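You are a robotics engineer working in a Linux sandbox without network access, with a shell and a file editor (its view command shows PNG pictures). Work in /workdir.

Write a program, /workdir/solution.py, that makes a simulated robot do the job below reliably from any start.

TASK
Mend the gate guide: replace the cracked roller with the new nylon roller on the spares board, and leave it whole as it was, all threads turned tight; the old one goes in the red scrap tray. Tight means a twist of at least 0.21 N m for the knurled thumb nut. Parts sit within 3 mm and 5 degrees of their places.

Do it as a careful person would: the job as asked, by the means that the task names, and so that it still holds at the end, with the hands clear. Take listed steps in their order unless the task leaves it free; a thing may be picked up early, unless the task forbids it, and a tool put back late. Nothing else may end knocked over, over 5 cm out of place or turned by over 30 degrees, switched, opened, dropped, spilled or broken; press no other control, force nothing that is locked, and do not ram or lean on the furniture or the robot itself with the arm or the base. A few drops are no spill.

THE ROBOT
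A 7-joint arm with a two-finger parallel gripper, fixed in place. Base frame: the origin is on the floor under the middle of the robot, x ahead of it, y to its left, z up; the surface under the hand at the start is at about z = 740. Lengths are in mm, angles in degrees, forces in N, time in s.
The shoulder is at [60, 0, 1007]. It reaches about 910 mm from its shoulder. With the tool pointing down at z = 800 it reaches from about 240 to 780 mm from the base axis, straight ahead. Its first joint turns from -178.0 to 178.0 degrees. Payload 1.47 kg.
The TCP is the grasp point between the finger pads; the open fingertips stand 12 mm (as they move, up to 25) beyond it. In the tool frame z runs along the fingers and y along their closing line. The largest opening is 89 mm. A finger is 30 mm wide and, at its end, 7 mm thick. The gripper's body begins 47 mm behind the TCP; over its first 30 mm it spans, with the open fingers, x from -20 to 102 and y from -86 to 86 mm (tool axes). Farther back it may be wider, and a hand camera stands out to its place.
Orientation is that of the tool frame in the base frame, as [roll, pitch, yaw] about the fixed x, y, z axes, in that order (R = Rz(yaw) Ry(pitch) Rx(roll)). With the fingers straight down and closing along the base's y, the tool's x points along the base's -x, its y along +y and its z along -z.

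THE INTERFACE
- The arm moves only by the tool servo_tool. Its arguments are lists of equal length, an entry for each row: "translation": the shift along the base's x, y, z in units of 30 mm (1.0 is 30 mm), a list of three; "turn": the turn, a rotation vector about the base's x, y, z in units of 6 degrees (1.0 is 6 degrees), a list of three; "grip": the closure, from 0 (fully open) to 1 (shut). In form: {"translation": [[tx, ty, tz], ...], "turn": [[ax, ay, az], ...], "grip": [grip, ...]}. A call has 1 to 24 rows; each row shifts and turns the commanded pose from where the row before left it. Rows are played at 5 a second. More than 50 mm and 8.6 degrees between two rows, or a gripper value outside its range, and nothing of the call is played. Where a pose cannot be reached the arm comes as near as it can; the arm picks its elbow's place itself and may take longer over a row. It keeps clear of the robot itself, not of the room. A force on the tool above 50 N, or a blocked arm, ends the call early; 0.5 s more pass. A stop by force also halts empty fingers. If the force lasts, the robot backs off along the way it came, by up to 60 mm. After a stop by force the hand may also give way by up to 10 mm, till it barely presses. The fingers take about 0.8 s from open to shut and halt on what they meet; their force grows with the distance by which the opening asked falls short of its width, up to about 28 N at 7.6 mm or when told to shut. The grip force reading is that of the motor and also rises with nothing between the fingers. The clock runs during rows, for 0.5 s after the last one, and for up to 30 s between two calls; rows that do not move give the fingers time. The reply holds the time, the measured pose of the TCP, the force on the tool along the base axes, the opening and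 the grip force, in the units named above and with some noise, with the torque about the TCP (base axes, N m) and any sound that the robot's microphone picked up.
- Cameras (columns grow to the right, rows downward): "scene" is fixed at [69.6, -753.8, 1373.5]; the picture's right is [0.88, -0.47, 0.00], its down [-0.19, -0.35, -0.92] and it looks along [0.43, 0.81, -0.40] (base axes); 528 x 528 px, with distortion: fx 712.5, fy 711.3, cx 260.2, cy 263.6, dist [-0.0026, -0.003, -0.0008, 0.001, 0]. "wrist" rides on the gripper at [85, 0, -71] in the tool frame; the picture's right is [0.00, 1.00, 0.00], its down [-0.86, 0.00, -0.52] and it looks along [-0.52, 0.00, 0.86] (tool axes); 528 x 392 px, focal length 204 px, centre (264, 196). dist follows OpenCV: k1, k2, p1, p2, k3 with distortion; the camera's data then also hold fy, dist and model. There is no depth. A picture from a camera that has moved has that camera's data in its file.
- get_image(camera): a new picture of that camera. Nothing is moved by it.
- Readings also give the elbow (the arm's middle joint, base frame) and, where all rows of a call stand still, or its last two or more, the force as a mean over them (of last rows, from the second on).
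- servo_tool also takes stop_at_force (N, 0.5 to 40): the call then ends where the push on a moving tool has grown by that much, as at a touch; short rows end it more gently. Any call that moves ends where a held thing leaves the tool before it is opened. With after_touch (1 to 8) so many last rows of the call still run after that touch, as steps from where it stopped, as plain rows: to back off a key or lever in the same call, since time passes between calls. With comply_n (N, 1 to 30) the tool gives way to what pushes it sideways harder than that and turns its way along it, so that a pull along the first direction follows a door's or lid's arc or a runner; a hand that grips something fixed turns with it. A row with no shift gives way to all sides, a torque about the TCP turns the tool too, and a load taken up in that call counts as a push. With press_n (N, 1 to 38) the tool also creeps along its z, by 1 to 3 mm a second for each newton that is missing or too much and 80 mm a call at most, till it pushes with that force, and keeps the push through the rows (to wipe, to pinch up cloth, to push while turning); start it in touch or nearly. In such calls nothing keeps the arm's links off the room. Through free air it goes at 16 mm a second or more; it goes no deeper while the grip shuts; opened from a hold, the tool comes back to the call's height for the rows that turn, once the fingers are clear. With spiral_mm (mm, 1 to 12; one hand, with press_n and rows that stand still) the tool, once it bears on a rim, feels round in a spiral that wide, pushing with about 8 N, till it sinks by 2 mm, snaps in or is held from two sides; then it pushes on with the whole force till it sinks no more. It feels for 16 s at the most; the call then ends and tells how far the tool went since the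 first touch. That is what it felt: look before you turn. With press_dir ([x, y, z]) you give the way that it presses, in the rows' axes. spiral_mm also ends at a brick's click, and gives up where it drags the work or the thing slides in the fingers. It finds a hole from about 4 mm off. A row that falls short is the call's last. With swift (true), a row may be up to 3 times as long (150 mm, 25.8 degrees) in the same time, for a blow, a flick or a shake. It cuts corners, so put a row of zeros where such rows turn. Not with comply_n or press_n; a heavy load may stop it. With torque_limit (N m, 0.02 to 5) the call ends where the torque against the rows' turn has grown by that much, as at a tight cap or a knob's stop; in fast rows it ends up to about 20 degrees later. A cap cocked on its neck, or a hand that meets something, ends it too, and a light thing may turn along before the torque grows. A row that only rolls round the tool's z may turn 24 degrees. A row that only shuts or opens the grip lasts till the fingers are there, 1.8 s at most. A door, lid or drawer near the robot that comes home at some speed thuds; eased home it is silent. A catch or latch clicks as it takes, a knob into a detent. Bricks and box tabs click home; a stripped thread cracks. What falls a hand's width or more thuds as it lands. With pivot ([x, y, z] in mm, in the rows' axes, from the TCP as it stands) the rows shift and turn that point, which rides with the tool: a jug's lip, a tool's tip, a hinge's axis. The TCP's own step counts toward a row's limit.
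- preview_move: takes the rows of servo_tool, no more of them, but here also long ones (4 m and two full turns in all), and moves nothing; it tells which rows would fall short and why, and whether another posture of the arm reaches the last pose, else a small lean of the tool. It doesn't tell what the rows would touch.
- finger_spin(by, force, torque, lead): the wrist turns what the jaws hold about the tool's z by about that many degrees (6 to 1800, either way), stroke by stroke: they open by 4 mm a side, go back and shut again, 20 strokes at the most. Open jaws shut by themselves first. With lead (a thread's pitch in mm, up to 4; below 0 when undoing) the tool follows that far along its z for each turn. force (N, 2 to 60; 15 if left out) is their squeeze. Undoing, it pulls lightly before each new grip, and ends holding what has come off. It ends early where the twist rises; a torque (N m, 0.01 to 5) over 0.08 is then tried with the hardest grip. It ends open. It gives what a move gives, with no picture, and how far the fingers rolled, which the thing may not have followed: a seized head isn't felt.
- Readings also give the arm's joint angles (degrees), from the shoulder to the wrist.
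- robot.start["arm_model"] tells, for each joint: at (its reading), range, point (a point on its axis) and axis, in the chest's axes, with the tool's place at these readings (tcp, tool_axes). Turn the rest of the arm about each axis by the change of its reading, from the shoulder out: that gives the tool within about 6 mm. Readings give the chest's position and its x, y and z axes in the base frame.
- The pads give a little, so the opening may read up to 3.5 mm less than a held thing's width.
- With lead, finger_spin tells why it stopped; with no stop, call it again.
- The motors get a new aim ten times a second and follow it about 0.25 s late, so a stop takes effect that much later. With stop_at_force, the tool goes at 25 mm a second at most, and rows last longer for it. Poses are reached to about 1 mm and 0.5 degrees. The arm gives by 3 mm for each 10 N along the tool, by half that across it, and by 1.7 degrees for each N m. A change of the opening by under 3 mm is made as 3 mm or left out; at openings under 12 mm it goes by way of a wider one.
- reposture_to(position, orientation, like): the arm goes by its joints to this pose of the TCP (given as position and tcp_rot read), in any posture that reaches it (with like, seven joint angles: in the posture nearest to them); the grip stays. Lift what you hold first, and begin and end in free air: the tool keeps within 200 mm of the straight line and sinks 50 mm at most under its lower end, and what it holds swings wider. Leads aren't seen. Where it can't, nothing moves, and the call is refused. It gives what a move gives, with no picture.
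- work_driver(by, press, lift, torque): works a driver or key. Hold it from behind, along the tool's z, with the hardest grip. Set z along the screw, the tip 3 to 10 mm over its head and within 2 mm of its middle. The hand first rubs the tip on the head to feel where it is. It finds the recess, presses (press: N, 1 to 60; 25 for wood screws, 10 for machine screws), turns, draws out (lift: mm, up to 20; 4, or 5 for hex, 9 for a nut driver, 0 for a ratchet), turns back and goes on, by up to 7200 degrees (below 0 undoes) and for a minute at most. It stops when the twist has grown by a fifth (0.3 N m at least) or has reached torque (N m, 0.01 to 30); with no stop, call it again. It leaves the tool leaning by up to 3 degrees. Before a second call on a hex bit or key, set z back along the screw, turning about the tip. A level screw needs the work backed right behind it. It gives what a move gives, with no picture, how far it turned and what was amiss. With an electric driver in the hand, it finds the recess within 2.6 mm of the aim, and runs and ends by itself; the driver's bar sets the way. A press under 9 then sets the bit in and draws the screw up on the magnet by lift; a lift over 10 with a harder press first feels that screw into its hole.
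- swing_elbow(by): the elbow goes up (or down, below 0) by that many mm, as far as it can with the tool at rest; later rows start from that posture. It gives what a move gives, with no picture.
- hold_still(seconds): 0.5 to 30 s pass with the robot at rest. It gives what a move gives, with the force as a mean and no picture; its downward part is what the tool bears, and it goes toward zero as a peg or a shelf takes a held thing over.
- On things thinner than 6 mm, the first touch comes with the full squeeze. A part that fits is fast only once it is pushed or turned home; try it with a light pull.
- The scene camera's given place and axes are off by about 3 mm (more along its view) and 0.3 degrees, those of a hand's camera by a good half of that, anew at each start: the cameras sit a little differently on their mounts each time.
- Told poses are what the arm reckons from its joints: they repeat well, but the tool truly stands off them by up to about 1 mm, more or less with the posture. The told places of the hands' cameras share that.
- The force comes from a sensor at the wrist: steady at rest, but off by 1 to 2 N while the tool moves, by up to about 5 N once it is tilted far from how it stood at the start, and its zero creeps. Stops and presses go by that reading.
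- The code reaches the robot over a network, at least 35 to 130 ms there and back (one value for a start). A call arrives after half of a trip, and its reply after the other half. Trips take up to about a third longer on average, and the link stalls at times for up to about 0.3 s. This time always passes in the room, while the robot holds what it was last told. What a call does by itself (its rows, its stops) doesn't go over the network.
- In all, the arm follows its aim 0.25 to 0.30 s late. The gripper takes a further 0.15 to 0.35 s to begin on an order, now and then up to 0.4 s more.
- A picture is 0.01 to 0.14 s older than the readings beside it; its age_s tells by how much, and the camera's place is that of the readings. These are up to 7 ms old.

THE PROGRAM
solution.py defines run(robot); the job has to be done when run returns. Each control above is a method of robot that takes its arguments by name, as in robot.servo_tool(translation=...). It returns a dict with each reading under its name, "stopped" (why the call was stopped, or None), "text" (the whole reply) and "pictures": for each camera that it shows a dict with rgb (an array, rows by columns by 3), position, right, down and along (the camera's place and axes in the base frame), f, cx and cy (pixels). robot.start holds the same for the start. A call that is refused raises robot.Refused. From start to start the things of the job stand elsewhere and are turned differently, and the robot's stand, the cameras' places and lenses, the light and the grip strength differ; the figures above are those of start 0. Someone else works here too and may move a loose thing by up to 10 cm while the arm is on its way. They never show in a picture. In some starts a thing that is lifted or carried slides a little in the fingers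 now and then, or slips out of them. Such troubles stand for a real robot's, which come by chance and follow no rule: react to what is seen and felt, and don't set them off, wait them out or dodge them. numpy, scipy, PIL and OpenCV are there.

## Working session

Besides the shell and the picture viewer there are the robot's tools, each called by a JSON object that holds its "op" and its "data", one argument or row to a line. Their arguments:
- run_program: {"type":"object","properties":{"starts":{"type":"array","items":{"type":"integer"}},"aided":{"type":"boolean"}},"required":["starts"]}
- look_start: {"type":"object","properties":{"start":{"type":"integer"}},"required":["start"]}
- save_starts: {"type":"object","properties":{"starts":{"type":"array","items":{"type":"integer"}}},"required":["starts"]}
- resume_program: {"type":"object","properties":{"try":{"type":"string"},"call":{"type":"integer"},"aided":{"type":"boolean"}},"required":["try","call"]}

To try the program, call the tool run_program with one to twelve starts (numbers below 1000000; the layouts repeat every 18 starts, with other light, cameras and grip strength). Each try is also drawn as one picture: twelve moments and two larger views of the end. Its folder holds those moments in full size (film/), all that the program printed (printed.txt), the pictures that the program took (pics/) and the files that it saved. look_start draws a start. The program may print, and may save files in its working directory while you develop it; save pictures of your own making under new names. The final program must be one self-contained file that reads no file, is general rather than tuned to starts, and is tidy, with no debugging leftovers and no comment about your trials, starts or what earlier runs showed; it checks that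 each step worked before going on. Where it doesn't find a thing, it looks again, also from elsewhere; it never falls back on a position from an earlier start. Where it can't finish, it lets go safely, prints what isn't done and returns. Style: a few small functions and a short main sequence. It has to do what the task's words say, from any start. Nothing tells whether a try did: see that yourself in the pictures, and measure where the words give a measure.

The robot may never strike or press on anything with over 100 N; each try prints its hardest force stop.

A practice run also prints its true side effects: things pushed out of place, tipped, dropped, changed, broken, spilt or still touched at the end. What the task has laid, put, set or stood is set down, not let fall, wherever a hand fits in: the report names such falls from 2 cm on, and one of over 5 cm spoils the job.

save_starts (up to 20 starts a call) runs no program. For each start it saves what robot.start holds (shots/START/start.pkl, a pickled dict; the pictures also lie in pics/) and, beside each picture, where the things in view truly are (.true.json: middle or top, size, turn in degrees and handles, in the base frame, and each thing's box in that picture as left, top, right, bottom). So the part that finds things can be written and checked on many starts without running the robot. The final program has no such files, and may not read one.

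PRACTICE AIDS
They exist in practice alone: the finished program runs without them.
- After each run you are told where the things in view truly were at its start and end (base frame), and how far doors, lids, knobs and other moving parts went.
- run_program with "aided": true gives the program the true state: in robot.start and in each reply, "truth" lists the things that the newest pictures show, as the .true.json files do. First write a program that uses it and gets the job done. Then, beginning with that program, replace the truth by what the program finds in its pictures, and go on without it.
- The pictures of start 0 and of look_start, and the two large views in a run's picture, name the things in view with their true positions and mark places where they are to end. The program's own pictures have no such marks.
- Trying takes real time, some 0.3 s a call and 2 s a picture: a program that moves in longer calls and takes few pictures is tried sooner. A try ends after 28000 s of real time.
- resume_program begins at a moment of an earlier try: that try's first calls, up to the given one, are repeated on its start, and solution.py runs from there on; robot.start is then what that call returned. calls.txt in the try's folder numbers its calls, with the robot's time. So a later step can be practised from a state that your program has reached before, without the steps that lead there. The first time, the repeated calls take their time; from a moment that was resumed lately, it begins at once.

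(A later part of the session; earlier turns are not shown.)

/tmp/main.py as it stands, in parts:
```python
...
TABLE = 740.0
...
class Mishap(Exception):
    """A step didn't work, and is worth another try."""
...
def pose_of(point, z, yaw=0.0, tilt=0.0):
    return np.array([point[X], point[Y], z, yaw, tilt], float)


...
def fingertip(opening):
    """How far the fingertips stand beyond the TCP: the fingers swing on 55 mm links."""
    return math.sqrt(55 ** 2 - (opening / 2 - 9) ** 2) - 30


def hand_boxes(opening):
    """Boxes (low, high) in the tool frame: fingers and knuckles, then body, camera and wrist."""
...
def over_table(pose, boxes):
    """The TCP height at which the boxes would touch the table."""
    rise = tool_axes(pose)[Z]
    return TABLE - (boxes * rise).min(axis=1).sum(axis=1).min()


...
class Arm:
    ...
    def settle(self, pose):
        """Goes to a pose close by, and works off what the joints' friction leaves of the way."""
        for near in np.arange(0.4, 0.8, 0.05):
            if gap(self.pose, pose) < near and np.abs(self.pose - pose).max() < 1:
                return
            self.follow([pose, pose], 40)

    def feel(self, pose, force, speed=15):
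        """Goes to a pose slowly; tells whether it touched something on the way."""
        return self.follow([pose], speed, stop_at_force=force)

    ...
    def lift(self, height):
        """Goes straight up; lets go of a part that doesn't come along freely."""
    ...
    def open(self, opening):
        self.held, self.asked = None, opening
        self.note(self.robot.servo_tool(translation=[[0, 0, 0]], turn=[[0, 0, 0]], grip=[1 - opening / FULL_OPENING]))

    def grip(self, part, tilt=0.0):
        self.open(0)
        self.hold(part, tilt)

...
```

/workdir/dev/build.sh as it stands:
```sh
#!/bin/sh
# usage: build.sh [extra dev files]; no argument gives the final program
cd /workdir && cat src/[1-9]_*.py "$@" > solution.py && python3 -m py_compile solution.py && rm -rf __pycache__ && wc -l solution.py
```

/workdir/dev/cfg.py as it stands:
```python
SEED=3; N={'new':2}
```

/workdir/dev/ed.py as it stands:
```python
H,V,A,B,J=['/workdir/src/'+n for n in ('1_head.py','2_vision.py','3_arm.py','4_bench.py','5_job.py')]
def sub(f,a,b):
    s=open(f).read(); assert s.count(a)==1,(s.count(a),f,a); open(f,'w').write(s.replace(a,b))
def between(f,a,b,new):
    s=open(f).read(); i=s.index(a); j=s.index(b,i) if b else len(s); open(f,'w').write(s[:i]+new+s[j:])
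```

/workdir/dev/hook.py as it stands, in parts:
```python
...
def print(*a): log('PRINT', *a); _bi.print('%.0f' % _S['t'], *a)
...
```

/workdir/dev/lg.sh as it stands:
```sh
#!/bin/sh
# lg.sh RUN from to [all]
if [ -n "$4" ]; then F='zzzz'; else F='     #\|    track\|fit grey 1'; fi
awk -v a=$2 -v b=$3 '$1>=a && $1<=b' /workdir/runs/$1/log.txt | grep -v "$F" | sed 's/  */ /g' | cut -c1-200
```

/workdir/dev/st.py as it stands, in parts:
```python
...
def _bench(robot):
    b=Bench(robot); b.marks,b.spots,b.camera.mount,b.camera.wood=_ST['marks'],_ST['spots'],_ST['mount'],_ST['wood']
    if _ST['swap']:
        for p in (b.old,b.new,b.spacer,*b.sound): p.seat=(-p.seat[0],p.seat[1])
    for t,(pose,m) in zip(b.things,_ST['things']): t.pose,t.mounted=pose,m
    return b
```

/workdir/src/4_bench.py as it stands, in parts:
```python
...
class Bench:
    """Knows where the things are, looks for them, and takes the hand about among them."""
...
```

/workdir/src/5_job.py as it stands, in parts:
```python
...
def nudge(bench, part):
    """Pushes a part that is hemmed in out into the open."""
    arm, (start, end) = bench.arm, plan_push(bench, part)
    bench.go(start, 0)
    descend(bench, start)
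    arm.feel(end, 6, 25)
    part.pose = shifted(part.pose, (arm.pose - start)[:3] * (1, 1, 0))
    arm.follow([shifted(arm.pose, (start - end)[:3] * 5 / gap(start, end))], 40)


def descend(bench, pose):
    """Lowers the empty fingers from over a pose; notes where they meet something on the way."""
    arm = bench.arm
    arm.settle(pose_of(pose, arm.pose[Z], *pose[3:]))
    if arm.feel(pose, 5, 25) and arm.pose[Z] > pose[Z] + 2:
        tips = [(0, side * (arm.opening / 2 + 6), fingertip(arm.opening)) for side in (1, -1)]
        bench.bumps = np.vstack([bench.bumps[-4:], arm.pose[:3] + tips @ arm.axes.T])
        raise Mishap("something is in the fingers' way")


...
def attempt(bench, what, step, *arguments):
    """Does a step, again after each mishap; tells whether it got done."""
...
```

```bash
cd /workdir && cat > /tmp/e.py <<'E'
exec(open('/workdir/dev/ed.py').read())
sub(J,'''def descend(bench, pose):
    """Lowers the empty fingers from over a pose; notes where they meet something on the way."""
    arm = bench.arm
    arm.settle(pose_of(pose, arm.pose[Z], *pose[3:]))
    if arm.feel(pose, 5, 25) and arm.pose[Z] > pose[Z] + 2:
        tips = [(0, side * (arm.opening / 2 + 6), fingertip(arm.opening)) for side in (1, -1)]
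        bench.bumps = np.vstack([bench.bumps[-4:], arm.pose[:3] + tips @ arm.axes.T])
        raise Mishap("something is in the fingers' way")
''','''def descend(bench, pose, part):
    """Lowers the empty fingers from over a pose. They may meet something, like the rim of the spares
    board, once they are below the part's middle; where they do so earlier, the place is noted."""
    arm = bench.arm
    arm.settle(pose_of(pose, arm.pose[Z], *pose[3:]))
    if arm.feel(pose, 5, 25) and arm.pose[Z] > pose[Z] + 2:
        if arm.pose[Z] - over_table(pose, hand_boxes(arm.opening)[:4]) < part.pose[Z] - TABLE - 2:
            return arm.lift(2)
        tips = [(0, side * (arm.opening / 2 + 6), fingertip(arm.opening)) for side in (1, -1)]
        bench.bumps = np.vstack([bench.bumps[-4:], arm.pose[:3] + tips @ arm.axes.T])
        raise Mishap("something is in the fingers' way")
''')
sub(J,'''    descend(bench, start)
    arm.feel(end, 6, 25)
''','''    descend(bench, start, part)
    arm.feel(pose_of(end, max(end[Z], arm.pose[Z]), *end[3:]), 6, 25)
''')
sub(J,'''    descend(bench, pose)
    bench.arm.grip(part, tilt)''','''    descend(bench, pose, part)
    bench.arm.grip(part, tilt)''')
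sub(J,'''    descend(bench, pose)
    bench.arm.settle(pose)''','''    descend(bench, pose, part)
    bench.arm.settle(pose)''')
E
python3 /tmp/e.py; grep "pic " runs/044_start123458/log.txt | sed -n 26,33p | tr '\n' ';'; grep -n "> put_on new" runs/044_start123458/log.txt | cut -c1-60
```

```text
 677.9    pic 25 overview call 182; 682.1    pic 26 examine call 185; 685.7    pic 27 examine call 188; 695.1    pic 28 examine call 191; 698.7    pic 29 examine call 194; 706.0    pic 30 close_look call 198; 710.9    pic 31 pick_up call 201; 752.7    pic 32 close_look call 230;
```

```bash
cd /workdir && python3 dev/state.py 044_start123458 28 && cat > dev/one.py <<'E'

def _run(robot):
    b = _bench(robot); b.new.pose = np.array([700., -340, 760, 0, 0]); ok = attempt(b, 'on', put_on, b.new); attempt(b, 'away', Bench.withdraw); print('END', ok)
E
dev/build.sh dev/hook.py dev/st.py dev/one.py
```

```text
1297 solution.py
```

{"op": "resume_program", "data": {
  "try": "043_start123458",
  "call": 246,
  "aided": true
}}

```text
start 123458: the program ran to its end; ended at 924 s after 83 calls; force stops 0; side effects: none; picture: runs/045_start123458/film.png
truly, at the start (base frame, mm): gate guide base middle [540.0, -393.0, 789.0], turned -154.0 degrees; nylon roller middle [580.0, -374.0, 786.0], turned -154.0 degrees; roller spacer middle [580.0, -374.0, 812.0], turned -154.0 degrees; nylon roller middle [655.0, -218.0, 775.0], turned 158.0 degrees; roller spacer middle [499.0, -413.0, 812.0], turned -154.0 degrees; guide bridge middle [540.0, -393.0, 823.0], turned -154.0 degrees; knurled thumb nut middle [580.0, -374.0, 835.0], turned -154.0 degrees; knurled thumb nut middle [499.0, -413.0, 835.0], turned -154.0 degrees; cracked roller middle [499.0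, -413.0, 786.0], turned -154.0 degrees; guide scrap top [407.0, -578.0, 744.0], turned -145.0 degrees; red scrap tray middle [407.0, -578.0, 757.0], turned -145.0 degrees
truly, at the end (base frame, mm): gate guide base middle [540.0, -395.0, 789.0], turned -153.0 degrees; nylon roller middle [580.0, -375.0, 786.0], turned -153.0 degrees; roller spacer middle [580.0, -375.0, 812.0], turned -153.0 degrees; nylon roller middle [500.0, -415.0, 786.0], turned -30.0 degrees; roller spacer middle [348.0, -379.0, 746.0], turned -154.0 degrees; guide bridge middle [476.0, -251.0, 744.0], turned 89.0 degrees; knurled thumb nut middle [571.0, -219.0, 748.0], turned 82.0 degrees; knurled thumb nut middle [380.0, -314.0, 748.0], turned 39.0 degrees; cracked roller middle [409.0, -580.0, 764.0], turned -154.0 degrees; guide scrap top [407.0, -578.0, 744.0], turned -145.0 degrees
924 END True
```

```bash
cd /workdir && dev/lg.sh 045_start123458 0 2000 all | grep "< find\|< plan\|< pick\|nudge\|set_down\| 5 \[\|PRINT" | cut -c1-175; cat dev/torture.py | head -60
```

```text
 790.9 #13 servo_ 5 [486.7, -282.7, 863.8] [179.9, -15.2, -26.8] F [-0.7, -0.2, -0.6] Mz 0.04 w 88.8 j [-6, 6, -12] 
 795.3 < find new roller[ 546.16 -246.93 760. 157.74 90. ] = None TRUTH [547.0, -246.0, 760.0] -111.0 90 cpu 12.9
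 795.3 < plan_grasp new roller[ 546.16 -246.93 760. 157.74 90. ] = None TRUTH [547.0, -246.0, 760.0] -111.0 90 cpu 2.6
 795.3 > nudge new roller[ 546.16 -246.93 760. 157.74 90. ]
 811.8 #19 servo_ 5 [508.1, -231.3, 814.1] [179.6, -0.1, -22.1] F [-0.6, 0.2, -0.2] Mz 0.02 w 0.0 j [-3, 1, -6] 
 814.4 #20 servo_ 10 5 [508.4, -231.5, 765.8] [-179.9, 0.2, -22.6] F [-0.8, 0.0, -0.3] Mz 0.02 w 0.0 j [-1, 1, -5] 
 821.5 < nudge new roller[ 665.84 -296.83 760. 157.74 90. ] = None TRUTH [660.0, -295.0, 760.0] -112.0 90 cpu 6.0
 828.8 < find new roller[ 659.78 -296.14 760. -21.93 90. ] = None TRUTH [660.0, -295.0, 760.0] -112.0 90 cpu 4.3
 828.8 < plan_grasp new roller[ 659.78 -296.14 760. -21.93 90. ] = ([ 661.58 -296.87 767.54 -21.93 -7. ] 60 90.00) TRUTH [660.0, -295.0, 760.0] -112.0 90 cpu 0.0
 834.6 #32 servo_ 5 [661.8, -296.3, 813.7] [-179.8, 7.0, -22.0] F [-0.2, 0.2, 0.5] Mz 0.02 w 59.5 j [-1, 1, -4] 
 840.4 #37 servo_ 10 5 [662.1, -297.4, 777.7] [-179.8, 6.8, -21.9] F [-1.4, 0.4, 1.1] Mz 0.04 w 59.5 j [-1, 1, -5] stopped in row 10: the force on the tool changed by as much 
 843.0 < pick_up new roller[ 659.78 -296.14 760. -21.93 90. ] = None TRUTH [660.0, -296.0, 760.0] -112.0 90 cpu 0.3
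 843.0 > set_down [ 282.91 -317. 775.32 7.3 62. ]
 857.7 < set_down [ 282.91 -317. 775.32 7.3 62. ] = None cpu 0.8
 866.7 < find new roller[ 292.81 -316.58 760. 7.16 0. ] = None TRUTH [293.0, -316.0, 760.0] -27.0 180 cpu 2.4
 866.7 < plan_grasp new roller[ 292.81 -316.58 760. 7.16 0. ] = ([ 292.81 -316.58 781.89 26.11 0. ] 60 0.00) TRUTH [293.0, -316.0, 760.0] -27.0 180 cpu 0.1
 882.7 #61 servo_ 6 5 [293.2, -316.4, 781.8] [179.7, 0.3, 26.1] F [-0.6, 0.0, -0.2] Mz 0.03 w 60.0 j [97, 66, -125] 
 884.5 < pick_up new roller[ 292.81 -316.58 760. 7.16 0. ] = None TRUTH [294.0, -316.0, 760.0] -27.0 180 cpu 0.7
 924.3 PRINT END True


# ======== development: many drops of one part ========
_servo0 = _Robot.__getattr__
import random as _rd
def _getattr(s, name):
    call = _servo0(s, name)
    if name != 'servo_tool': return call
    def servo(**kw):
        b = _S['bench']; part = b.arm.held if b else None
        if part is None or kw['grip'][0] < 1 or _S.get('way', 1e9) > 1e8: return call(**kw)
        d = np.cumsum(np.linalg.norm(kw['translation'], axis=1) * 30); n = len(d)
        if d[-1] < _S['way']: _S['way'] -= d[-1]; return call(**kw)
        k = int(np.searchsorted(d, _S['way'])); _S['way'] = 1e9; m = min(n, k + 3)
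        g = 1 - (part.width + 8) / 89
        call(**dict(kw, translation=kw['translation'][:m], turn=kw['turn'][:m], grip=[1.0] * k + [g] * (m - k))); z = dict(translation=[[0, 0, 0]], turn=[[0, 0, 0]])
        rep = call(grip=[g], **z); log('PRINT', 'DROP', part.name, 'at', ((np.array(rep['position']) - b.guide.pose[:3]) @ thing_axes(b.guide.pose) + (0, 0, 746)).round())
        return call(grip=[1.0], **z)
    return servo
_Robot.__getattr__ = _getattr
def _cycle(b, part, n, rng, off=None, on=None):
    for i in range(n):
        _S['way'] = rng.uniform(5, 150)
        if not attempt(b, 'off ' + part.name, off or lay_aside, part): return False
        _S['way'] = rng.uniform(90, 290)
        if not attempt(b, 'on ' + part.name, on or put_on, part): return False
    _S['way'] = 1e9
    return attempt(b, 'off ' + part.name, off or lay_aside, part)
def _nut_on(b, nut):
    if not nut.mounted: fetch(b, nut)
    if b.arm.held: slide_on(b, nut); b.arm.open(46)
    b.rise_of(nut)
def _run(robot):
    b = Bench(robot); rng = _rd.Random(int(robot.start['pictures']['wrist']['rgb'].sum()) + SEED)
    def job():
        for step in [("guide", Bench.survey), ("tray", Bench.find_tray), ("new", Bench.find, b.new), ('n', lay_aside, b.nuts[0])]:
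            if not attempt(b, *step): return False
        if not _cycle(b, b.nuts[1], N.get('nut', 0), rng, on=_nut_on): return False
        for key, part in (('bridge', b.bridge), ('spacer', b.spacer)):
            if not _cycle(b, part, N.get(key, 0), rng): return False
        if N.get('new'):
            _S['way'] = rng.uniform(40, 330)
            if not attempt(b, 'scrap', scrap, b.old): return False
            _S['way'] = rng.uniform(10, 330)
            if not attempt(b, 'on', put_on, b.new): return False
            return _cycle(b, b.new, N['new'], rng)
        return True
    ok = job(); _S['way'] = 1e9
    attempt(b, 'away', Bench.withdraw); print('END', ok)
```

```bash
cd /workdir && dev/build.sh && cp solution.py dev/final_v2.py && echo "SEED=5; N={'new':2}" > dev/cfg.py && dev/build.sh dev/hook.py dev/cfg.py dev/torture.py
```

```text
1218 solution.py
1335 solution.py
```

{"op": "run_program", "data": {
  "starts": [0,2,3,8,10,12,13,14,15,5],
  "aided": true
}}

```text
start 0: the program ran to its end; ended at 1866 s after 750 calls; force stops 0; side effects: none; picture: runs/046_start0/film.png
truly, at the start (base frame, mm): gate guide base middle [610.0, 250.0, 789.0], turned -60.0 degrees; nylon roller middle [587.0, 289.0, 786.0], turned -60.0 degrees; roller spacer middle [587.0, 289.0, 812.0], turned -60.0 degrees; nylon roller middle [633.0, 547.0, 775.0], turned -29.0 degrees; roller spacer middle [632.0, 211.0, 812.0], turned -60.0 degrees; guide bridge middle [610.0, 250.0, 823.0], turned -60.0 degrees; knurled thumb nut middle [587.0, 289.0, 835.0], turned -60.0 degrees; knurled thumb nut middle [632.0, 211.0, 835.0], turned -60.0 degrees; cracked roller middle [632.0, 211.0, 786.0], turned -60.0 degrees; guide scrap top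 [664.0, 22.0, 744.0], turned -82.0 degrees; red scrap tray middle [664.0, 22.0, 757.0], turned -82.0 degrees
truly, at the end (base frame, mm): gate guide base middle [608.0, 249.0, 789.0], turned -60.0 degrees; nylon roller middle [586.0, 288.0, 786.0], turned -60.0 degrees; roller spacer middle [586.0, 288.0, 812.0], turned -60.0 degrees; nylon roller middle [530.0, -6.0, 760.0], turned -138.0 degrees; roller spacer middle [466.0, 42.0, 746.0], turned -60.0 degrees; guide bridge middle [482.0, 187.0, 744.0], turned -96.0 degrees; knurled thumb nut middle [418.0, 266.0, 748.0], turned 42.0 degrees; knurled thumb nut middle [530.0, 73.0, 748.0], turned -11.0 degrees; cracked roller middle [663.0, 22.0, 764.0], turned 7.0 degrees; guide scrap top [664.0, 22.0, 744.0], turned -82.0 degrees; red scrap tray middle [664.0, 22.0, 757.0], turned -82.0 degrees
732 scrap: the fingers don't hold it
941 on: the fingers don't hold it
1124 off new roller: the fingers don't hold it
1262 on new roller: the fingers don't hold it
1524 off new roller: the fingers don't hold it
1656 on new roller: the fingers don't hold it
1866 END True

start 2: the program ran to its end; ended at 1926 s after 823 calls; force stops 0; side effects: none; picture: runs/046_start2/film.png
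truly, at the start (base frame, mm): gate guide base middle [506.0, 410.0, 789.0], turned -87.0 degrees; nylon roller middle [503.0, 455.0, 786.0], turned -87.0 degrees; roller spacer middle [503.0, 455.0, 812.0], turned -87.0 degrees; nylon roller middle [611.0, 574.0, 760.0], turned -171.0 degrees; roller spacer middle [508.0, 365.0, 812.0], turned -87.0 degrees; guide bridge middle [506.0, 410.0, 823.0], turned -87.0 degrees; knurled thumb nut middle [503.0, 455.0, 835.0], turned -87.0 degrees; knurled thumb nut middle [508.0, 365.0, 835.0], turned -87.0 degrees; cracked roller middle [508.0, 365.0, 786.0], turned -87.0 degrees; guide scrap top [592.0, 160.0, 744.0], turned -78.0 degrees; red scrap tray middle [592.0, 160.0, 757.0], turned -78.0 degrees
truly, at the end (base frame, mm): gate guide base middle [505.0, 410.0, 789.0], turned -87.0 degrees; nylon roller middle [503.0, 455.0, 786.0], turned -87.0 degrees; roller spacer middle [503.0, 455.0, 812.0], turned -87.0 degrees; nylon roller middle [410.0, 171.0, 760.0], turned -179.0 degrees; roller spacer middle [426.0, 251.0, 746.0], turned -86.0 degrees; guide bridge middle [347.0, 395.0, 744.0], turned -126.0 degrees; knurled thumb nut middle [346.0, 506.0, 748.0], turned -57.0 degrees; knurled thumb nut middle [377.0, 314.0, 748.0], turned -15.0 degrees; cracked roller middle [592.0, 173.0, 764.0], turned -108.0 degrees; guide scrap top [592.0, 160.0, 744.0], turned -78.0 degrees; red scrap tray middle [592.0, 160.0, 757.0], turned -78.0 degrees
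719 scrap: the fingers don't hold it
1162 on: the fingers don't hold it
1351 off new roller: the fingers don't hold it
1497 on new roller: the fingers don't hold it
1632 off new roller: the fingers don't hold it
1768 on new roller: the fingers don't hold it
1926 END True

start 3: the program ran to its end; ended at 1727 s after 801 calls; force stops 0; side effects: none; picture: runs/046_start3/film.png
truly, at the start (base frame, mm): gate guide base middle [548.0, 259.0, 789.0], turned -109.0 degrees; nylon roller middle [562.0, 302.0, 786.0], turned -109.0 degrees; roller spacer middle [562.0, 302.0, 812.0], turned -109.0 degrees; nylon roller middle [540.0, 460.0, 775.0], turned 0.0 degrees; roller spacer middle [533.0, 217.0, 812.0], turned -109.0 degrees; guide bridge middle [548.0, 259.0, 823.0], turned -109.0 degrees; knurled thumb nut middle [562.0, 302.0, 835.0], turned -109.0 degrees; knurled thumb nut middle [533.0, 217.0, 835.0], turned -109.0 degrees; cracked roller middle [533.0, 217.0, 786.0], turned -109.0 degrees; guide scrap top [623.0, -27.0, 744.0], turned -63.0 degrees; red scrap tray middle [623.0, -27.0, 757.0], turned -63.0 degrees
truly, at the end (base frame, mm): gate guide base middle [547.0, 259.0, 789.0], turned -109.0 degrees; nylon roller middle [562.0, 302.0, 786.0], turned -109.0 degrees; roller spacer middle [562.0, 302.0, 812.0], turned -109.0 degrees; nylon roller middle [468.0, 84.0, 760.0], turned 40.0 degrees; roller spacer middle [420.0, 147.0, 746.0], turned -108.0 degrees; guide bridge middle [403.0, 307.0, 744.0], turned -168.0 degrees; knurled thumb nut middle [434.0, 418.0, 748.0], turned 11.0 degrees; knurled thumb nut middle [387.0, 211.0, 748.0], turned 162.0 degrees; cracked roller middle [623.0, -26.0, 764.0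], turned -109.0 degrees; guide scrap top [623.0, -27.0, 744.0], turned -63.0 degrees; red scrap tray middle [623.0, -27.0, 757.0], turned -63.0 degrees
619 scrap: the fingers don't hold it
782 on: the fingers don't hold it
985 off new roller: the fingers don't hold it
1112 on new roller: the fingers don't hold it
1297 on new roller: it doesn't go onto its stud
1448 off new roller: the fingers don't hold it
1580 on new roller: the fingers don't hold it
1727 END True

start 8: the program ran to its end; ended at 3037 s after 1209 calls; force stops 0; side effects: none; picture: runs/046_start8/film.png
truly, at the start (base frame, mm): gate guide base middle [578.0, 247.0, 789.0], turned -74.0 degrees; nylon roller middle [565.0, 290.0, 786.0], turned -74.0 degrees; roller spacer middle [565.0, 290.0, 812.0], turned -74.0 degrees; nylon roller middle [602.0, 484.0, 775.0], turned 148.0 degrees; roller spacer middle [590.0, 203.0, 812.0], turned -74.0 degrees; guide bridge middle [578.0, 247.0, 823.0], turned -74.0 degrees; knurled thumb nut middle [565.0, 290.0, 835.0], turned -74.0 degrees; knurled thumb nut middle [590.0, 203.0, 835.0], turned -74.0 degrees; cracked roller middle [590.0, 203.0, 786.0], turned -74.0 degrees; guide scrap top [661.0, 28.0, 744.0], turned -91.0 degrees; red scrap tray middle [661.0, 28.0, 757.0], turned -91.0 degrees
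truly, at the end (base frame, mm): gate guide base middle [577.0, 246.0, 789.0], turned -74.0 degrees; nylon roller middle [565.0, 290.0, 786.0], turned -74.0 degrees; roller spacer middle [565.0, 290.0, 812.0], turned -74.0 degrees; roller spacer middle [498.0, 39.0, 746.0], turned -74.0 degrees; guide bridge middle [418.0, 213.0, 744.0], turned 151.0 degrees; knurled thumb nut middle [401.0, 311.0, 748.0], turned -105.0 degrees; knurled thumb nut middle [466.0, 102.0, 748.0], turned -53.0 degrees; cracked roller middle [663.0, 29.0, 764.0], turned -75.0 degrees; guide scrap top [661.0, 28.0, 744.0], turned -91.0 degrees; red scrap tray middle [661.0, 28.0, 757.0], turned -91.0 degrees
644 scrap: the fingers don't hold it
809 on: the fingers don't hold it
994 off new roller: the fingers don't hold it
1497 off new roller: it isn't to be seen
1969 off new roller: it isn't to be seen
2438 off new roller: it isn't to be seen
3024 off new roller: it isn't to be seen
3037 END False

start 10: the program ran to its end; ended at 1838 s after 774 calls; force stops 0; side effects: none; picture: runs/046_start10/film.png
truly, at the start (base frame, mm): gate guide base middle [552.0, 301.0, 789.0], turned -96.0 degrees; nylon roller middle [556.0, 346.0, 786.0], turned -96.0 degrees; roller spacer middle [556.0, 346.0, 812.0], turned -96.0 degrees; nylon roller middle [576.0, 495.0, 760.0], turned -126.0 degrees; roller spacer middle [547.0, 256.0, 812.0], turned -96.0 degrees; guide bridge middle [552.0, 301.0, 823.0], turned -96.0 degrees; knurled thumb nut middle [556.0, 346.0, 835.0], turned -96.0 degrees; knurled thumb nut middle [547.0, 256.0, 835.0], turned -96.0 degrees; cracked roller middle [547.0, 256.0, 786.0], turned -96.0 degrees; guide scrap top [588.0, 83.0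, 744.0], turned -110.0 degrees
truly, at the end (base frame, mm): gate guide base middle [552.0, 301.0, 789.0], turned -96.0 degrees; nylon roller middle [557.0, 346.0, 786.0], turned -96.0 degrees; roller spacer middle [557.0, 346.0, 812.0], turned -96.0 degrees; nylon roller middle [392.0, 92.0, 760.0], turned -97.0 degrees; roller spacer middle [440.0, 155.0, 746.0], turned -93.0 degrees; guide bridge middle [393.0, 317.0, 744.0], turned -137.0 degrees; knurled thumb nut middle [408.0, 428.0, 748.0], turned 175.0 degrees; knurled thumb nut middle [406.0, 221.0, 748.0], turned -47.0 degrees; cracked roller middle [590.0, 87.0, 764.0], turned -84.0 degrees; guide scrap top [588.0, 83.0, 744.0], turned -110.0 degrees; red scrap tray middle [588.0, 83.0, 757.0], turned -110.0 degrees
622 scrap: the fingers don't hold it
830 on: the fingers don't hold it
1016 off new roller: the fingers don't hold it
1150 on new roller: the fingers don't hold it
1404 off new roller: the fingers don't hold it
1572 on new roller: the fingers don't hold it
1838 END True

start 12: the program ran to its end; ended at 1581 s after 665 calls; force stops 0; side effects: none; picture: runs/046_start12/film.png
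truly, at the start (base frame, mm): gate guide base middle [251.0, -466.0, 789.0], turned -175.0 degrees; nylon roller middle [296.0, -462.0, 786.0], turned -175.0 degrees; roller spacer middle [296.0, -462.0, 812.0], turned -175.0 degrees; nylon roller middle [254.0, -590.0, 760.0], turned 144.0 degrees; roller spacer middle [206.0, -469.0, 812.0], turned -175.0 degrees; guide bridge middle [251.0, -466.0, 823.0], turned -175.0 degrees; knurled thumb nut middle [296.0, -462.0, 835.0], turned -175.0 degrees; knurled thumb nut middle [206.0, -469.0, 835.0], turned -175.0 degrees; cracked roller middle [206.0, -469.0, 786.0], turned -175.0 degrees; guide scrap top [-8.0, -557.0, 744.0], turned -172.0 degrees; red scrap tray middle [-8.0, -557.0, 757.0], turned -172.0 degrees; leaflet middle [260.0, -750.0, 873.0], turned 180.0 degrees
truly, at the end (base frame, mm): gate guide base middle [250.0, -463.0, 789.0], turned -176.0 degrees; nylon roller middle [295.0, -460.0, 786.0], turned -176.0 degrees; roller spacer middle [295.0, -460.0, 812.0], turned -176.0 degrees; nylon roller middle [58.0, -385.0, 760.0], turned -145.0 degrees; roller spacer middle [-2.0, -319.0, 746.0], turned -177.0 degrees; guide bridge middle [251.0, -305.0, 744.0], turned 62.0 degrees; knurled thumb nut middle [347.0, -305.0, 748.0], turned 24.0 degrees; knurled thumb nut middle [124.0, -337.0, 748.0], turned -136.0 degrees; cracked roller middle [-8.0, -557.0, 764.0], turned 152.0 degrees; guide scrap top [-8.0, -557.0, 744.0], turned -172.0 degrees; red scrap tray middle [-8.0, -557.0, 757.0], turned -172.0 degrees; leaflet middle [260.0, -750.0, 873.0], turned 180.0 degrees
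664 scrap: the fingers don't hold it
875 off new roller: the fingers don't hold it
1000 on new roller: the fingers don't hold it
1257 off new roller: the fingers don't hold it
1415 on new roller: the fingers don't hold it
1581 END True

start 13: the program ran to its end; ended at 1329 s after 571 calls; force stops 0; side effects: none; picture: runs/046_start13/film.png
truly, at the start (base frame, mm): gate guide base middle [542.0, 311.0, 789.0], turned -121.0 degrees; nylon roller middle [565.0, 350.0, 786.0], turned -121.0 degrees; roller spacer middle [565.0, 350.0, 812.0], turned -121.0 degrees; nylon roller middle [613.0, 530.0, 775.0], turned 27.0 degrees; roller spacer middle [519.0, 272.0, 812.0], turned -121.0 degrees; guide bridge middle [542.0, 311.0, 823.0], turned -121.0 degrees; knurled thumb nut middle [565.0, 350.0, 835.0], turned -121.0 degrees; knurled thumb nut middle [519.0, 272.0, 835.0], turned -121.0 degrees; cracked roller middle [519.0, 272.0, 786.0], turned -121.0 degrees; guide scrap top [595.0, 23.0, 744.0], turned -77.0 degrees; red scrap tray middle [595.0, 23.0, 757.0], turned -77.0 degrees
truly, at the end (base frame, mm): gate guide base middle [542.0, 311.0, 789.0], turned -121.0 degrees; nylon roller middle [565.0, 349.0, 786.0], turned -121.0 degrees; roller spacer middle [565.0, 349.0, 812.0], turned -121.0 degrees; nylon roller middle [399.0, 216.0, 760.0], turned 21.0 degrees; roller spacer middle [303.0, 326.0, 746.0], turned 173.0 degrees; guide bridge middle [400.0, 374.0, 744.0], turned 168.0 degrees; knurled thumb nut middle [430.0, 454.0, 748.0], turned -161.0 degrees; knurled thumb nut middle [366.0, 294.0, 748.0], turned 20.0 degrees; cracked roller middle [596.0, 23.0, 764.0], turned -119.0 degrees; guide scrap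 top [595.0, 23.0, 744.0], turned -77.0 degrees; red scrap tray middle [595.0, 23.0, 757.0], turned -77.0 degrees
600 scrap: the fingers don't hold it
746 on: the fingers don't hold it
916 off new roller: the fingers don't hold it
1029 on new roller: the fingers don't hold it
1110 off new roller: the fingers don't hold it
1233 on new roller: the fingers don't hold it
1329 END True

start 14: the program ran to its end; ended at 2996 s after 1196 calls; force stops 0; side effects: guide roller1 on the floor; picture: runs/046_start14/film.png
truly, at the start (base frame, mm): gate guide base middle [540.0, -393.0, 789.0], turned -154.0 degrees; nylon roller middle [580.0, -374.0, 786.0], turned -154.0 degrees; roller spacer middle [580.0, -374.0, 812.0], turned -154.0 degrees; nylon roller middle [655.0, -218.0, 775.0], turned 158.0 degrees; roller spacer middle [499.0, -413.0, 812.0], turned -154.0 degrees; guide bridge middle [540.0, -393.0, 823.0], turned -154.0 degrees; knurled thumb nut middle [580.0, -374.0, 835.0], turned -154.0 degrees; knurled thumb nut middle [499.0, -413.0, 835.0], turned -154.0 degrees; cracked roller middle [499.0, -413.0, 786.0], turned -154.0 degrees; guide scrap top [407.0, -578.0, 744.0], turned -145.0 degrees; red scrap tray middle [407.0, -578.0, 757.0], turned -145.0 degrees; leaflet middle [749.0, -523.0, 873.0], turned -135.0 degrees
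truly, at the end (base frame, mm): gate guide base middle [537.0, -390.0, 789.0], turned -155.0 degrees; nylon roller middle [577.0, -371.0, 786.0], turned -156.0 degrees; roller spacer middle [577.0, -371.0, 812.0], turned -156.0 degrees; nylon roller middle [-447.0, -348.0, 20.0], turned -165.0 degrees; roller spacer middle [347.0, -377.0, 746.0], turned -154.0 degrees; guide bridge middle [476.0, -249.0, 744.0], turned 149.0 degrees; knurled thumb nut middle [570.0, -216.0, 748.0], turned 66.0 degrees; knurled thumb nut middle [378.0, -313.0, 748.0], turned -115.0 degrees; cracked roller middle [409.0, -578.0, 764.0], turned 117.0 degrees; guide scrap top [407.0, -579.0, 744.0], turned -145.0 degrees
630 scrap: the fingers don't hold it
864 on: the fingers don't hold it
1048 off new roller: the fingers don't hold it
1596 off new roller: it isn't to be seen
2031 off new roller: it isn't to be seen
2496 off new roller: it isn't to be seen
2986 off new roller: it isn't to be seen
2996 END False

start 15: the program ran to its end; ended at 1713 s after 714 calls; force stops 0; side effects: none; picture: runs/046_start15/film.png
truly, at the start (base frame, mm): gate guide base middle [658.0, 283.0, 789.0], turned -97.0 degrees; nylon roller middle [664.0, 328.0, 786.0], turned -97.0 degrees; nylon roller middle [726.0, 565.0, 775.0], turned -35.0 degrees; guide bridge middle [658.0, 283.0, 823.0], turned -97.0 degrees; knurled thumb nut middle [664.0, 328.0, 835.0], turned -97.0 degrees; knurled thumb nut middle [652.0, 239.0, 835.0], turned -97.0 degrees; cracked roller middle [652.0, 239.0, 786.0], turned -97.0 degrees; guide scrap top [664.0, -30.0, 744.0], turned -77.0 degrees; red scrap tray middle [664.0, -30.0, 757.0], turned -77.0 degrees
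truly, at the end (base frame, mm): gate guide base middle [659.0, 283.0, 789.0], turned -97.0 degrees; nylon roller middle [664.0, 327.0, 786.0], turned -97.0 degrees; roller spacer middle [664.0, 327.0, 812.0], turned -97.0 degrees; nylon roller middle [499.0, 75.0, 760.0], turned -36.0 degrees; roller spacer middle [547.0, 139.0, 746.0], turned -98.0 degrees; guide bridge middle [500.0, 299.0, 744.0], turned -146.0 degrees; knurled thumb nut middle [515.0, 411.0, 748.0], turned -48.0 degrees; knurled thumb nut middle [516.0, 203.0, 748.0], turned -59.0 degrees; cracked roller middle [667.0, -28.0, 764.0], turned 87.0 degrees; guide scrap top [664.0, -30.0, 744.0], turned -77.0 degrees; red scrap tray middle [664.0, -30.0, 757.0], turned -77.0 degrees
647 scrap: the fingers don't hold it
850 on: the fingers don't hold it
997 off new roller: the fingers don't hold it
1129 on new roller: the fingers don't hold it
1335 off new roller: the fingers don't hold it
1464 on new roller: the fingers don't hold it
1713 END True

start 5: the program ran to its end; ended at 1366 s after 506 calls; force stops 0; side effects: guide worn was dropped, not set down; picture: runs/046_start5/film.png
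truly, at the start (base frame, mm): gate guide base middle [190.0, -486.0, 789.0], turned -116.0 degrees; nylon roller middle [210.0, -446.0, 786.0], turned -116.0 degrees; roller spacer middle [210.0, -446.0, 812.0], turned -116.0 degrees; nylon roller middle [330.0, -583.0, 760.0], turned -148.0 degrees; roller spacer middle [170.0, -526.0, 812.0], turned -116.0 degrees; guide bridge middle [190.0, -486.0, 823.0], turned -116.0 degrees; knurled thumb nut middle [210.0, -446.0, 835.0], turned -116.0 degrees; knurled thumb nut middle [170.0, -526.0, 835.0], turned -116.0 degrees; cracked roller middle [170.0, -526.0, 786.0], turned -116.0 degrees; guide scrap top [-14.0, -527.0, 744.0], turned 171.0 degrees; spares board middle [492.0, -525.0, 747.0], turned 175.0 degrees
truly, at the end (base frame, mm): gate guide base middle [189.0, -486.0, 789.0], turned -116.0 degrees; nylon roller middle [209.0, -445.0, 786.0], turned -116.0 degrees; roller spacer middle [209.0, -445.0, 812.0], turned -116.0 degrees; nylon roller middle [30.0, -573.0, 764.0], turned 73.0 degrees; roller spacer middle [-49.0, -679.0, 746.0], turned -116.0 degrees; guide bridge middle [13.0, -359.0, 744.0], turned -116.0 degrees; knurled thumb nut middle [109.0, -327.0, 748.0], turned -79.0 degrees; knurled thumb nut middle [92.0, -424.0, 748.0], turned 102.0 degrees; cracked roller middle [-40.0, -500.0, 764.0], turned -57.0 degrees; red scrap tray middle [-13.0, -528.0, 757.0], turned 172.0 degrees; leaflet middle [248.0, -750.0, 873.0], turned -180.0 degrees
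614 scrap: the fingers don't hold it
750 on: the fingers don't hold it
959 off new roller: the fingers don't hold it
1077 off new roller: there is no room to take hold of it
1167 off new roller: there is no room to take hold of it
1255 off new roller: there is no room to take hold of it
1349 off new roller: there is no room to take hold of it
1366 END False
```

```bash
cd /workdir; cat > /tmp/a.py <<'E'
import pickle,glob
last=None
for f in sorted(glob.glob('/workdir/runs/046_start8/p*.pkl')):
    x=pickle.load(open(f,'rb')); T=[(t['centre'],t['tilt']) for t in x['truth'] or [] if 'nylon' in t['name'] and abs(t['centre'][0]-565)+abs(t['centre'][1]-290)>10]
    if T and T!=last and int(f[-7:-4])>50: print(f[-7:-4],x['tag'],T); last=T
print([ (n,p.round() if p is not None else None) for n,p,m in x['things'] if n=='placard'])
E
python3 /tmp/a.py | tail -8; grep "DROP" runs/046_start8/log.txt | tail -1;  dev/lg.sh 046_start8 994 1100 | grep "pic " | awk '{printf "%s:%s ",$3,$4}'
```

```text
051 examine [([511.0, 370.0, 760.0], 90)]
062 examine [([417.0, 38.0, 760.0], 0)]
066 close_look [([590.0, 203.0, 786.0], 0)]
068 examine [([191.0, 118.0, 66.0], 0)]
[('placard', array([821., 293., 872.,   0.,  27.]))]
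 993.0 PRINT DROP new roller at [-73.  52. 903.]
68:examine 69:examine 70:examine 71:examine 72:examine 73:examine 74:examine 75:examine 76:examine 77:examine 78:examine 79:examine 80:examine 81:examine 82:overview 83:examine 84:examine 
```

```bash
cd /workdir && cat dev/build.sh && dev/build.sh && diff solution.py dev/final_v2.py && echo SAME && wc -l solution.py && python -c "import ast;ast.parse(open('solution.py').read())"
```

```text
#!/bin/sh
# usage: build.sh [extra dev files]; no argument gives the final program
cd /workdir && cat src/[1-9]_*.py "$@" > solution.py && python3 -m py_compile solution.py && rm -rf __pycache__ && wc -l solution.py
1218 solution.py
SAME
1218 solution.py
```

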